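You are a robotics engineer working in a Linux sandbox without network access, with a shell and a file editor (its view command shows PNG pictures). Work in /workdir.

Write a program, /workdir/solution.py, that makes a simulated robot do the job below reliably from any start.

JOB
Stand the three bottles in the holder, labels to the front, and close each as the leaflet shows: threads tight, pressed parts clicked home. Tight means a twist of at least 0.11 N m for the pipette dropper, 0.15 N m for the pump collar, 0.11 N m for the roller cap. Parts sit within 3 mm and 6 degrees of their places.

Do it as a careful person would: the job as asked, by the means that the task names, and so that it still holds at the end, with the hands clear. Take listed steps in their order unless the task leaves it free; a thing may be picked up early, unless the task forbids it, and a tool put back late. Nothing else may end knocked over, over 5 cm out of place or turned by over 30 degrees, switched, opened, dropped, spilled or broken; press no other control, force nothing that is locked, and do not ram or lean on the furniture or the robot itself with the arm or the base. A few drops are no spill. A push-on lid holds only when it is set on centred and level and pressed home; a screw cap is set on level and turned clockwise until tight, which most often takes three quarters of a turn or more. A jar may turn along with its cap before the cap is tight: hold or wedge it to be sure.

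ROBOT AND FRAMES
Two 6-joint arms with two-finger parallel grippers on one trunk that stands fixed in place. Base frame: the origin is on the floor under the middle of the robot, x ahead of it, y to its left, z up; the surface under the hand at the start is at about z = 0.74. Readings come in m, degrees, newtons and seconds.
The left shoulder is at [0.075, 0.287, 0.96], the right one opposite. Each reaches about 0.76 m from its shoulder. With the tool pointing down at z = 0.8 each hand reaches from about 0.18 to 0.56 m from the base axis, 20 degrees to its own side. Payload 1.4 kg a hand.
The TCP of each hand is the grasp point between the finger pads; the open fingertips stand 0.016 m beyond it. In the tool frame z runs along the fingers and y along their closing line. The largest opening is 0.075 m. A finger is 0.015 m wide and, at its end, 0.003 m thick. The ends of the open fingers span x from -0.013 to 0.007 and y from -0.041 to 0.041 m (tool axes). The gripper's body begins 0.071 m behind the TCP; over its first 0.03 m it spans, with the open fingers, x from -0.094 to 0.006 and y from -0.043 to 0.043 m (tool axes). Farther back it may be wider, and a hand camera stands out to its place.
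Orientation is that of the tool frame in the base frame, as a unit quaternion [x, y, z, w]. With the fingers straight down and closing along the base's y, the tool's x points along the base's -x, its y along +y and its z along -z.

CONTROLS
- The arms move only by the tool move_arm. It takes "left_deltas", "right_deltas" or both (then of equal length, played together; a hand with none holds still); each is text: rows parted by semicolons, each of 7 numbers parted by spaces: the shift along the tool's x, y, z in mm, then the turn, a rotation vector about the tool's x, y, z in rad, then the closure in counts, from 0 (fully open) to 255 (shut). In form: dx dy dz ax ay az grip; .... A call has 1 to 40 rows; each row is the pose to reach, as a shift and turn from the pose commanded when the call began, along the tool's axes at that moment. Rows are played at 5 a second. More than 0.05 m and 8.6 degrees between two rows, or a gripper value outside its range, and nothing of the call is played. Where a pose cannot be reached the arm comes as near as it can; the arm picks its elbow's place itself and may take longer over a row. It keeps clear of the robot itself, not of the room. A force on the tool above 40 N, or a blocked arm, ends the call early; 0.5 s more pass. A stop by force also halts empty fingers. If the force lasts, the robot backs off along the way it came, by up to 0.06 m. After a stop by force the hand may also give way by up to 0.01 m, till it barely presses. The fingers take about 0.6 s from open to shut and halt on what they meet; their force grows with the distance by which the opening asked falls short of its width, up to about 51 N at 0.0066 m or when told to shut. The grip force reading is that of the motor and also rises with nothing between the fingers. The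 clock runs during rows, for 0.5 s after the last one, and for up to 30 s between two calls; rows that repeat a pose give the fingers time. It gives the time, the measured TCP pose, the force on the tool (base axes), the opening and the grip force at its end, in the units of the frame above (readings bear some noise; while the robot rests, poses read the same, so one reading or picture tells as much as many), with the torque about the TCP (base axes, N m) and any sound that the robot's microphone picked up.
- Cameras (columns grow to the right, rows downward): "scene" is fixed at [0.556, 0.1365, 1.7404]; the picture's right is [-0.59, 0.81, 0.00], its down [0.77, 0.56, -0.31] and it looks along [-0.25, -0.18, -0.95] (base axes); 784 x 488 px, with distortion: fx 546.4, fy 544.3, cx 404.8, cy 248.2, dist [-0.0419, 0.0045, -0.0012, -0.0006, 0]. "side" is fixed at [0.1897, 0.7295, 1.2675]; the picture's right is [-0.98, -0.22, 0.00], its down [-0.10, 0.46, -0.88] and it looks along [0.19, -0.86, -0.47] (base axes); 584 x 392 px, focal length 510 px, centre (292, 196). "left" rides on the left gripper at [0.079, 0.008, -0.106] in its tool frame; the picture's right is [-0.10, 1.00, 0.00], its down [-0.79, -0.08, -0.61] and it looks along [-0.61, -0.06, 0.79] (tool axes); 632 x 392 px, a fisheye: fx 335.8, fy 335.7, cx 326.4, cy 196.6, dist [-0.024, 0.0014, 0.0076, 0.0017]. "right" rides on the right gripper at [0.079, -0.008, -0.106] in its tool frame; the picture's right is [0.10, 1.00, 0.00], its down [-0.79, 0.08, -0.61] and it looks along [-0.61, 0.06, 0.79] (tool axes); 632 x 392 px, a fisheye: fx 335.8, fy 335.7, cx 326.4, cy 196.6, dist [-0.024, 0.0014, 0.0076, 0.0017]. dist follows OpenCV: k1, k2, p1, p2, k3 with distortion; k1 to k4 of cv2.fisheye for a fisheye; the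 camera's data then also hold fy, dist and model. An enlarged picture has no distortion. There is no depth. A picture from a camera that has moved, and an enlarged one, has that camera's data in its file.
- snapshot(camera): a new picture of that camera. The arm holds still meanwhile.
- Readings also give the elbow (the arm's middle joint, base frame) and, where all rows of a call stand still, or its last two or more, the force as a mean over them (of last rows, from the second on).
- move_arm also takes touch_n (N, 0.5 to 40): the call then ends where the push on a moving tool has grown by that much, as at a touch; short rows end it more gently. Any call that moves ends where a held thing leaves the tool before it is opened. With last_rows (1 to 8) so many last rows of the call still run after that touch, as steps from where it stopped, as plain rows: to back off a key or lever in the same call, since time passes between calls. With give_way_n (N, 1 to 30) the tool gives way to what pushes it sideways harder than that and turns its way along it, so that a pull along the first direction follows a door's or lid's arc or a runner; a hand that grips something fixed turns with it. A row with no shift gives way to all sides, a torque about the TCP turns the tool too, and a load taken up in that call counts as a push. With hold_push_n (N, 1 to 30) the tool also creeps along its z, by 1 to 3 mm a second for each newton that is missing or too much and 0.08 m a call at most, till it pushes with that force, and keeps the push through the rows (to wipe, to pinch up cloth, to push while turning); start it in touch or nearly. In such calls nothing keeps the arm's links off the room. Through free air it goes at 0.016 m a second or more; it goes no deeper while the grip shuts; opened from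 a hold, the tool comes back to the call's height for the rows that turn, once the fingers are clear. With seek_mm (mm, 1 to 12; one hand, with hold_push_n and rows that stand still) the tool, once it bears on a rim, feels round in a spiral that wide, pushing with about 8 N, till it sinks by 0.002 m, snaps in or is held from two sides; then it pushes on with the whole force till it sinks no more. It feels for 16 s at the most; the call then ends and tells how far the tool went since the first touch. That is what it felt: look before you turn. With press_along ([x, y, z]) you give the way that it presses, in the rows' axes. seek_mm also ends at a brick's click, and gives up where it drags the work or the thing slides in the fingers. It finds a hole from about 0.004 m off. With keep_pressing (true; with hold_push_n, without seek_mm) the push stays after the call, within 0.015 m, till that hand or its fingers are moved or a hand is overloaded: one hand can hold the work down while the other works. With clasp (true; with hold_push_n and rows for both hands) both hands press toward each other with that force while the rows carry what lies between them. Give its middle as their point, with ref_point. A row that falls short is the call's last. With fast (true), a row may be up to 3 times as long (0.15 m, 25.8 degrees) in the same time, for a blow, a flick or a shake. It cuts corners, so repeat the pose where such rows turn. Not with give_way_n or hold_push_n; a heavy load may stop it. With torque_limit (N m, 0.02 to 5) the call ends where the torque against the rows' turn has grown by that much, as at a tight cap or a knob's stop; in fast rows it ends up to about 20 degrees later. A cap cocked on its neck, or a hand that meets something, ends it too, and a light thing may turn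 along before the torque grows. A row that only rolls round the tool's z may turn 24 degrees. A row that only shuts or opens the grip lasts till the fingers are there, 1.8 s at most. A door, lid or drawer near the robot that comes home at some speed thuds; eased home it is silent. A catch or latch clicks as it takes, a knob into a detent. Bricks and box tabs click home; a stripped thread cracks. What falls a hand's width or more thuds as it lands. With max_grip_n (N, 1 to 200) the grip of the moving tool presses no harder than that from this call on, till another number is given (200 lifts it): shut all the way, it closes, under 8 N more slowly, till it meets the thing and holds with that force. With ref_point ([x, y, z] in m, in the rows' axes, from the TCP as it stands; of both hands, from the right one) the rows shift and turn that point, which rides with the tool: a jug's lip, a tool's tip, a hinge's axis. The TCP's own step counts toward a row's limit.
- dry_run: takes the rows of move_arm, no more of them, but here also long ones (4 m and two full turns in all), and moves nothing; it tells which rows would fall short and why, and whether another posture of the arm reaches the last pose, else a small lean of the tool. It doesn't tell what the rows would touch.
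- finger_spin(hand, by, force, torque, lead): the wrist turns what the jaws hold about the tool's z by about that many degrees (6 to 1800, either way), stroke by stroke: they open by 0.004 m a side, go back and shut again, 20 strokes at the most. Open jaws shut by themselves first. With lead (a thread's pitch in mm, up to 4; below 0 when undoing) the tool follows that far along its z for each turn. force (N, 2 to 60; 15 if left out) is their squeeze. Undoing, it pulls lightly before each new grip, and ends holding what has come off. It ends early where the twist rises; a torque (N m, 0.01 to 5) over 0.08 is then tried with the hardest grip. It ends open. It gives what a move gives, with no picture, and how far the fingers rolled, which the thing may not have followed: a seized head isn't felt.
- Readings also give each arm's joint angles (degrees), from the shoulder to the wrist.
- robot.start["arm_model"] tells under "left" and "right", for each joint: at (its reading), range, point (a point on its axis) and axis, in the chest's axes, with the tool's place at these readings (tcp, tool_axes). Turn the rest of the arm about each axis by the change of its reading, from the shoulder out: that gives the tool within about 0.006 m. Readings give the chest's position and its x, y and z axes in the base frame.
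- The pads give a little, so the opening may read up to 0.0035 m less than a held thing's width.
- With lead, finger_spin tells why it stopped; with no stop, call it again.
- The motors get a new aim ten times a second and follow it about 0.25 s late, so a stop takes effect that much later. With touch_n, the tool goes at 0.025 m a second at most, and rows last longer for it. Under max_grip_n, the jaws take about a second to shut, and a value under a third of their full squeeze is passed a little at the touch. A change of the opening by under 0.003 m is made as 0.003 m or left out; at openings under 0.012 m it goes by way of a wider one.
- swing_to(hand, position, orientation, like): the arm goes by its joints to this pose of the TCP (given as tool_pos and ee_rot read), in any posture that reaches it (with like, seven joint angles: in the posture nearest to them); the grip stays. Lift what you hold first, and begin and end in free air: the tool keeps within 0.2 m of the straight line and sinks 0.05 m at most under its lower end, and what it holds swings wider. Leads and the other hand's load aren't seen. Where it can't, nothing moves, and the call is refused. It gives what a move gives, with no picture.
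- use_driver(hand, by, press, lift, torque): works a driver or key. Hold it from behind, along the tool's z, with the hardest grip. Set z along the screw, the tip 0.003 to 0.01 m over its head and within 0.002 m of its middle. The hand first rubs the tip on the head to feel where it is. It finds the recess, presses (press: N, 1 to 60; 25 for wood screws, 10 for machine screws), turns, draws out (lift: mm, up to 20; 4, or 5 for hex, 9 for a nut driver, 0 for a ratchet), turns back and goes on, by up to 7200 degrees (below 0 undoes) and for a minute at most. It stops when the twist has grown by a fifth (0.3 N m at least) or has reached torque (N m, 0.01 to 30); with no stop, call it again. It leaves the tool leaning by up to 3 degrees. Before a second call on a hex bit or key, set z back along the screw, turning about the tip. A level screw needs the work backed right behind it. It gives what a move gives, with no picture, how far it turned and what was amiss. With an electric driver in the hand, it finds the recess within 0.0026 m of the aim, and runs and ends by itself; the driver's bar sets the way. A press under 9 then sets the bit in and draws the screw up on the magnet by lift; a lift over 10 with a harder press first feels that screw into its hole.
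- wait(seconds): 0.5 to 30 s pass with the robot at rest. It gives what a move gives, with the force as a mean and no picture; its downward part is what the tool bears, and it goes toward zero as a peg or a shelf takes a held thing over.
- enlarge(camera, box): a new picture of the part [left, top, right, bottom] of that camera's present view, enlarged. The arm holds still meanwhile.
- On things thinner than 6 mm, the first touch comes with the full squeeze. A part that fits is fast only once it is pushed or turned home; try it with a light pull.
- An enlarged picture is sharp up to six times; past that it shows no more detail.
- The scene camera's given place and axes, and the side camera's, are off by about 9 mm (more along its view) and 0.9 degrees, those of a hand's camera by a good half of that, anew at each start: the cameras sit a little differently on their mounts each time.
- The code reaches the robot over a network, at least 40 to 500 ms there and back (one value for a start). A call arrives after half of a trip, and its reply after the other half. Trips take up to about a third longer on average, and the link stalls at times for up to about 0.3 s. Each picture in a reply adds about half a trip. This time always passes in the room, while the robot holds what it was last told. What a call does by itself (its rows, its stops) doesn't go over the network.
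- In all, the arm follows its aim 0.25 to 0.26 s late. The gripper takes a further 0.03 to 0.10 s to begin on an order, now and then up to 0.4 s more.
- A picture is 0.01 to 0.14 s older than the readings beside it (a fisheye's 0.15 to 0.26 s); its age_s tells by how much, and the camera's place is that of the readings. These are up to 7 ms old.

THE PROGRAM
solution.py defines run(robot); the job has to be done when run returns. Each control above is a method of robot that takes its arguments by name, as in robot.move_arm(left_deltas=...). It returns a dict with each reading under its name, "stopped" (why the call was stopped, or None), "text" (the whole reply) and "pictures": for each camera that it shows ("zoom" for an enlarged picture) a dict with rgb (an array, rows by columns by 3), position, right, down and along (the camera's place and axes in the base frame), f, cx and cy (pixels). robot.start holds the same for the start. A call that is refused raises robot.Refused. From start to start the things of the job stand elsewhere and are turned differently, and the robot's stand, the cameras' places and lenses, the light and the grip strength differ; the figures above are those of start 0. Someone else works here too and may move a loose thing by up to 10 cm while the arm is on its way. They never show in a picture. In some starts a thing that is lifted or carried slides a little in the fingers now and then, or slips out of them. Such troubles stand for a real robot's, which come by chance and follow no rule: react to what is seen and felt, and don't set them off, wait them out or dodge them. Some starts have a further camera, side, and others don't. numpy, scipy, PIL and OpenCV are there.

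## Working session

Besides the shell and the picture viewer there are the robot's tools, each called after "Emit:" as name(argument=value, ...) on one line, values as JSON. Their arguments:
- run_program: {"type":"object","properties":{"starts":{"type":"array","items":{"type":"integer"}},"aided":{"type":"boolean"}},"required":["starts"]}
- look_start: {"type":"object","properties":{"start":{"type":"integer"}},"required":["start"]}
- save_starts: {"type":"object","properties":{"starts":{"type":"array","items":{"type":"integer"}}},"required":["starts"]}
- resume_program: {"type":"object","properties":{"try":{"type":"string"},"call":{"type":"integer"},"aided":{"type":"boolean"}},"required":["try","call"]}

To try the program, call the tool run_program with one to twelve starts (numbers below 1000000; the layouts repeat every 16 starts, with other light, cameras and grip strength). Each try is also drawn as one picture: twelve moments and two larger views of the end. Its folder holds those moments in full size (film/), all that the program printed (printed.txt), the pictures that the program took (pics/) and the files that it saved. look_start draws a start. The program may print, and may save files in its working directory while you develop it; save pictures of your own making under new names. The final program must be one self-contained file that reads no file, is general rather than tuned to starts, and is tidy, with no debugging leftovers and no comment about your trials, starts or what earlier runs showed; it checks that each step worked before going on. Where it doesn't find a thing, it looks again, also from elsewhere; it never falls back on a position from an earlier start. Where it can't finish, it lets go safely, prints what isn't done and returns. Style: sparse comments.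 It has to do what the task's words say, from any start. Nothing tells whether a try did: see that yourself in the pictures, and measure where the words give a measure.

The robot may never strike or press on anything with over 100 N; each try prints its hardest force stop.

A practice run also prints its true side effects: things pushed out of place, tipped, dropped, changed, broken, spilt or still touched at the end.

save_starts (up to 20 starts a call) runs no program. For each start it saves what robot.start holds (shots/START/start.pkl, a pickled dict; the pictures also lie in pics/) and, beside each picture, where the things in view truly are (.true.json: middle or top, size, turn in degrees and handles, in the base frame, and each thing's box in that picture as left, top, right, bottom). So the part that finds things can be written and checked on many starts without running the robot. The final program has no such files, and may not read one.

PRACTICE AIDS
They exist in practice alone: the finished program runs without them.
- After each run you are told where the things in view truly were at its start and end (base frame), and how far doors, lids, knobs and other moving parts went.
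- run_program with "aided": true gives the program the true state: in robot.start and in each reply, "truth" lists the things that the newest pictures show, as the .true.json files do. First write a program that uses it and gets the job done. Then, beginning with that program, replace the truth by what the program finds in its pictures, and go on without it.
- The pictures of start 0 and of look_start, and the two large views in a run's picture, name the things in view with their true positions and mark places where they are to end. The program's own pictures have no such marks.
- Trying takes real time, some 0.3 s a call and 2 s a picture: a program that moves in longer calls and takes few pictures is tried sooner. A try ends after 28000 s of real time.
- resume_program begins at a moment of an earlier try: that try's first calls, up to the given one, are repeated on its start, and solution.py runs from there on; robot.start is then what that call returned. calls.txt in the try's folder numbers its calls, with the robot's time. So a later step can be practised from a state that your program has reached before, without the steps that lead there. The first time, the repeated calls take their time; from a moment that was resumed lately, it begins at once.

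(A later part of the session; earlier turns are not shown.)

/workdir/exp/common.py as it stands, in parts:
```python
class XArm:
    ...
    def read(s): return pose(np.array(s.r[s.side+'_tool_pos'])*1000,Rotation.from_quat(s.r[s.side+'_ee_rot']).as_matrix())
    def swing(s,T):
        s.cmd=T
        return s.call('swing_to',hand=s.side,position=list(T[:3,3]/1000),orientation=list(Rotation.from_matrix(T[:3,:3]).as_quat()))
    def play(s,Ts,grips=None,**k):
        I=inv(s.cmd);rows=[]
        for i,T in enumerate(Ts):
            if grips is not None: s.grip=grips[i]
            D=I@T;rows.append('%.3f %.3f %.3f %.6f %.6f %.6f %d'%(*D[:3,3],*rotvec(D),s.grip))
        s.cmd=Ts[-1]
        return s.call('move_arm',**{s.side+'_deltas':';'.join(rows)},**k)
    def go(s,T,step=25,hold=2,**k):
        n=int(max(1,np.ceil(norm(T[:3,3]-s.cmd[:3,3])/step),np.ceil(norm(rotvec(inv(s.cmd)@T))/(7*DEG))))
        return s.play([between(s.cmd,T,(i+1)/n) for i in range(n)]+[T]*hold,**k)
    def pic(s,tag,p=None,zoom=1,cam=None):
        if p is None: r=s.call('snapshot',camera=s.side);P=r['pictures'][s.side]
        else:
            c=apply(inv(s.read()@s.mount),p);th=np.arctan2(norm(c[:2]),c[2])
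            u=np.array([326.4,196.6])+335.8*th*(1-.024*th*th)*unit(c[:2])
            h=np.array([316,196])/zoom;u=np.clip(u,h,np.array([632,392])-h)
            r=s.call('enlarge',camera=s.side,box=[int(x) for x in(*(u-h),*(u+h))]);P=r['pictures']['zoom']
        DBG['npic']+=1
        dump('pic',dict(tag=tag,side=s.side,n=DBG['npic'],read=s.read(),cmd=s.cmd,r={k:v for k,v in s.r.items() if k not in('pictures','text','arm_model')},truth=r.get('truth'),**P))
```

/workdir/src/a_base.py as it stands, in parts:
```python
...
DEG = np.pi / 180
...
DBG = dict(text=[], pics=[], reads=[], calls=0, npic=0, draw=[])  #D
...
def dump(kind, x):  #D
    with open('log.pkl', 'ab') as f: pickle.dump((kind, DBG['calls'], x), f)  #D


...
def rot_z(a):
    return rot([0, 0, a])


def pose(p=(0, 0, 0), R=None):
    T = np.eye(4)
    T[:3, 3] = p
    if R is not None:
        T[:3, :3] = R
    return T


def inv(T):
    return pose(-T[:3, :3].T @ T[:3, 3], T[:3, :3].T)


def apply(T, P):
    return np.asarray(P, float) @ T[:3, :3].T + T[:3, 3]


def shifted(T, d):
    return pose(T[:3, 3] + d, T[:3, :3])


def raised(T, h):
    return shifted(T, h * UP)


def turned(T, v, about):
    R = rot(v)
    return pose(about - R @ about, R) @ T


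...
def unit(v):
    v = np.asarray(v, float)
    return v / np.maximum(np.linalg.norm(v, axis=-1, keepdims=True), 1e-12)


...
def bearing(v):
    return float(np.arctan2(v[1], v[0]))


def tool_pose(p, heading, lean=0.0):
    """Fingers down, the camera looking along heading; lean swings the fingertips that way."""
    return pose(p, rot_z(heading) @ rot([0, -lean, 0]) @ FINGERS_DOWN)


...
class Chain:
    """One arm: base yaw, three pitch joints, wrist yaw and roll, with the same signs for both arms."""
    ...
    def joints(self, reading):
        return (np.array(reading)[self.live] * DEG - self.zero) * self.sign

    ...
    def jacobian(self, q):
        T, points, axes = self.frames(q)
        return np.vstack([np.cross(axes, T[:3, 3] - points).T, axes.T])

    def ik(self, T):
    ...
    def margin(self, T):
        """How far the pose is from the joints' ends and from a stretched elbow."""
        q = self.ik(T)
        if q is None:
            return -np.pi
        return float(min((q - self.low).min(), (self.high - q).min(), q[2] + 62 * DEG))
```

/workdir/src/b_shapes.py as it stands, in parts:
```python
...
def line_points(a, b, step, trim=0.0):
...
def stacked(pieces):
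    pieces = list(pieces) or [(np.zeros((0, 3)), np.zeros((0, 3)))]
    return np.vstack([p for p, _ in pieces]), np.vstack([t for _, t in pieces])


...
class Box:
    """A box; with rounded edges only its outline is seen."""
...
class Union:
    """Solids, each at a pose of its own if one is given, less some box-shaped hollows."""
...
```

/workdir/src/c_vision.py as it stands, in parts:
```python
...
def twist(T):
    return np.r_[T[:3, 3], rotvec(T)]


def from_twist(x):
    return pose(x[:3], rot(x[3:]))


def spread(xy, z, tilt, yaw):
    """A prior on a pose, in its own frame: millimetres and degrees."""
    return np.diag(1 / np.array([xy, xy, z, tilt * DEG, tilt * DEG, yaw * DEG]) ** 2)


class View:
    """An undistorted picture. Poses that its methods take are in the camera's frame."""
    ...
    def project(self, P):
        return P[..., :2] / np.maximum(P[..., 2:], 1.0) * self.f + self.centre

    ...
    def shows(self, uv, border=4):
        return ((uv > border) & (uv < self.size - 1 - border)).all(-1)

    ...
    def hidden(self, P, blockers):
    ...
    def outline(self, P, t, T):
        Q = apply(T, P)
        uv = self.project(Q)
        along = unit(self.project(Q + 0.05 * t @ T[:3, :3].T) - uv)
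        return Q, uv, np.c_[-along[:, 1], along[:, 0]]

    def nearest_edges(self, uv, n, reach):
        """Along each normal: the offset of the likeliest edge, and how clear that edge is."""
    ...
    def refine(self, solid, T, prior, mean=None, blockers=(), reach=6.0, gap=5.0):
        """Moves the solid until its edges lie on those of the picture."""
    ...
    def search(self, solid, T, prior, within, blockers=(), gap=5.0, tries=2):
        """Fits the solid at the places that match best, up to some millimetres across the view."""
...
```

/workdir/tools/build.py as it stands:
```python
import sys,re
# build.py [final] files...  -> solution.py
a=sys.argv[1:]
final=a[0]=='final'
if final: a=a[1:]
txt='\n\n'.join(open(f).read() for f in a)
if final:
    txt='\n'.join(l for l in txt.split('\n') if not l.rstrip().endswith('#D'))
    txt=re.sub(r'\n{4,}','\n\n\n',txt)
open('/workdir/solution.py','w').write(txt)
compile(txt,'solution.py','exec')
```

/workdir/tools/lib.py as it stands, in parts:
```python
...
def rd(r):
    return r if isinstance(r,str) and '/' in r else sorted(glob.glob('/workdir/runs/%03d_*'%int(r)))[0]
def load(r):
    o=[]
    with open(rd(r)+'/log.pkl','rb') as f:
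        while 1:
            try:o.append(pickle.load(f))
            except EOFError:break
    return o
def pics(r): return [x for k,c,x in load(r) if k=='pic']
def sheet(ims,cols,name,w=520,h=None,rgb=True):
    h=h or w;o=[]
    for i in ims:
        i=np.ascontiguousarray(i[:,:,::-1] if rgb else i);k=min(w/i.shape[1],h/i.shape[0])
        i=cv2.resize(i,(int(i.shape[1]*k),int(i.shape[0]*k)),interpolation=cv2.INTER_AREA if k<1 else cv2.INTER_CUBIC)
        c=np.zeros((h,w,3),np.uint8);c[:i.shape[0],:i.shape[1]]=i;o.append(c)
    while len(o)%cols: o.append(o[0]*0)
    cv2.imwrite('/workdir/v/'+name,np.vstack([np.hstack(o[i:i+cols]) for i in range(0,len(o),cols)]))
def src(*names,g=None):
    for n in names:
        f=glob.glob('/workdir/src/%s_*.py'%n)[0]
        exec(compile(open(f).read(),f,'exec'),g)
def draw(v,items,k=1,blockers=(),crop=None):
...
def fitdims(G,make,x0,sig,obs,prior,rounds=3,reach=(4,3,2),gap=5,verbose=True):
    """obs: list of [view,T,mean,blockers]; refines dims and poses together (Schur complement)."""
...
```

View /workdir/v/a.jpg

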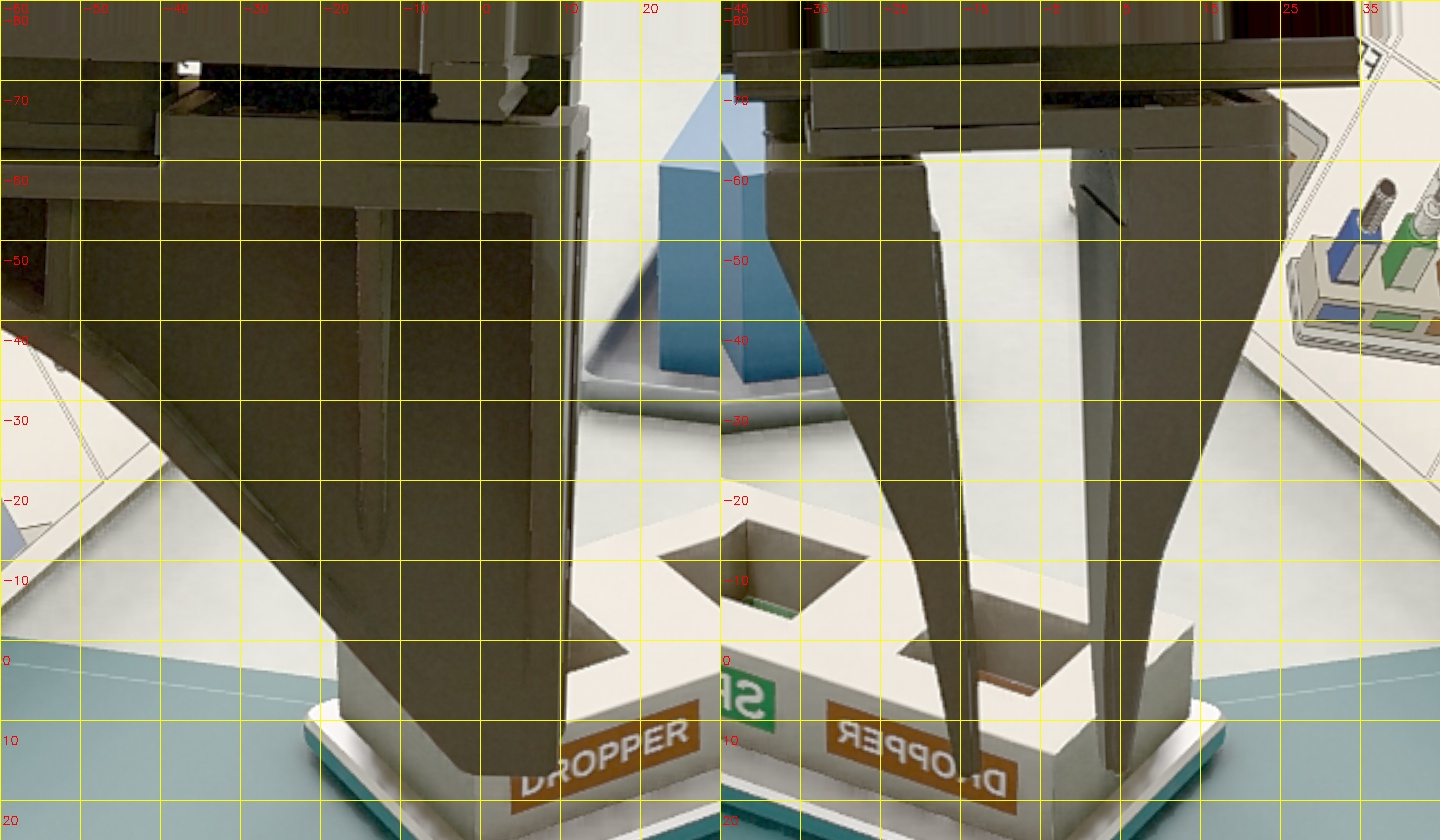

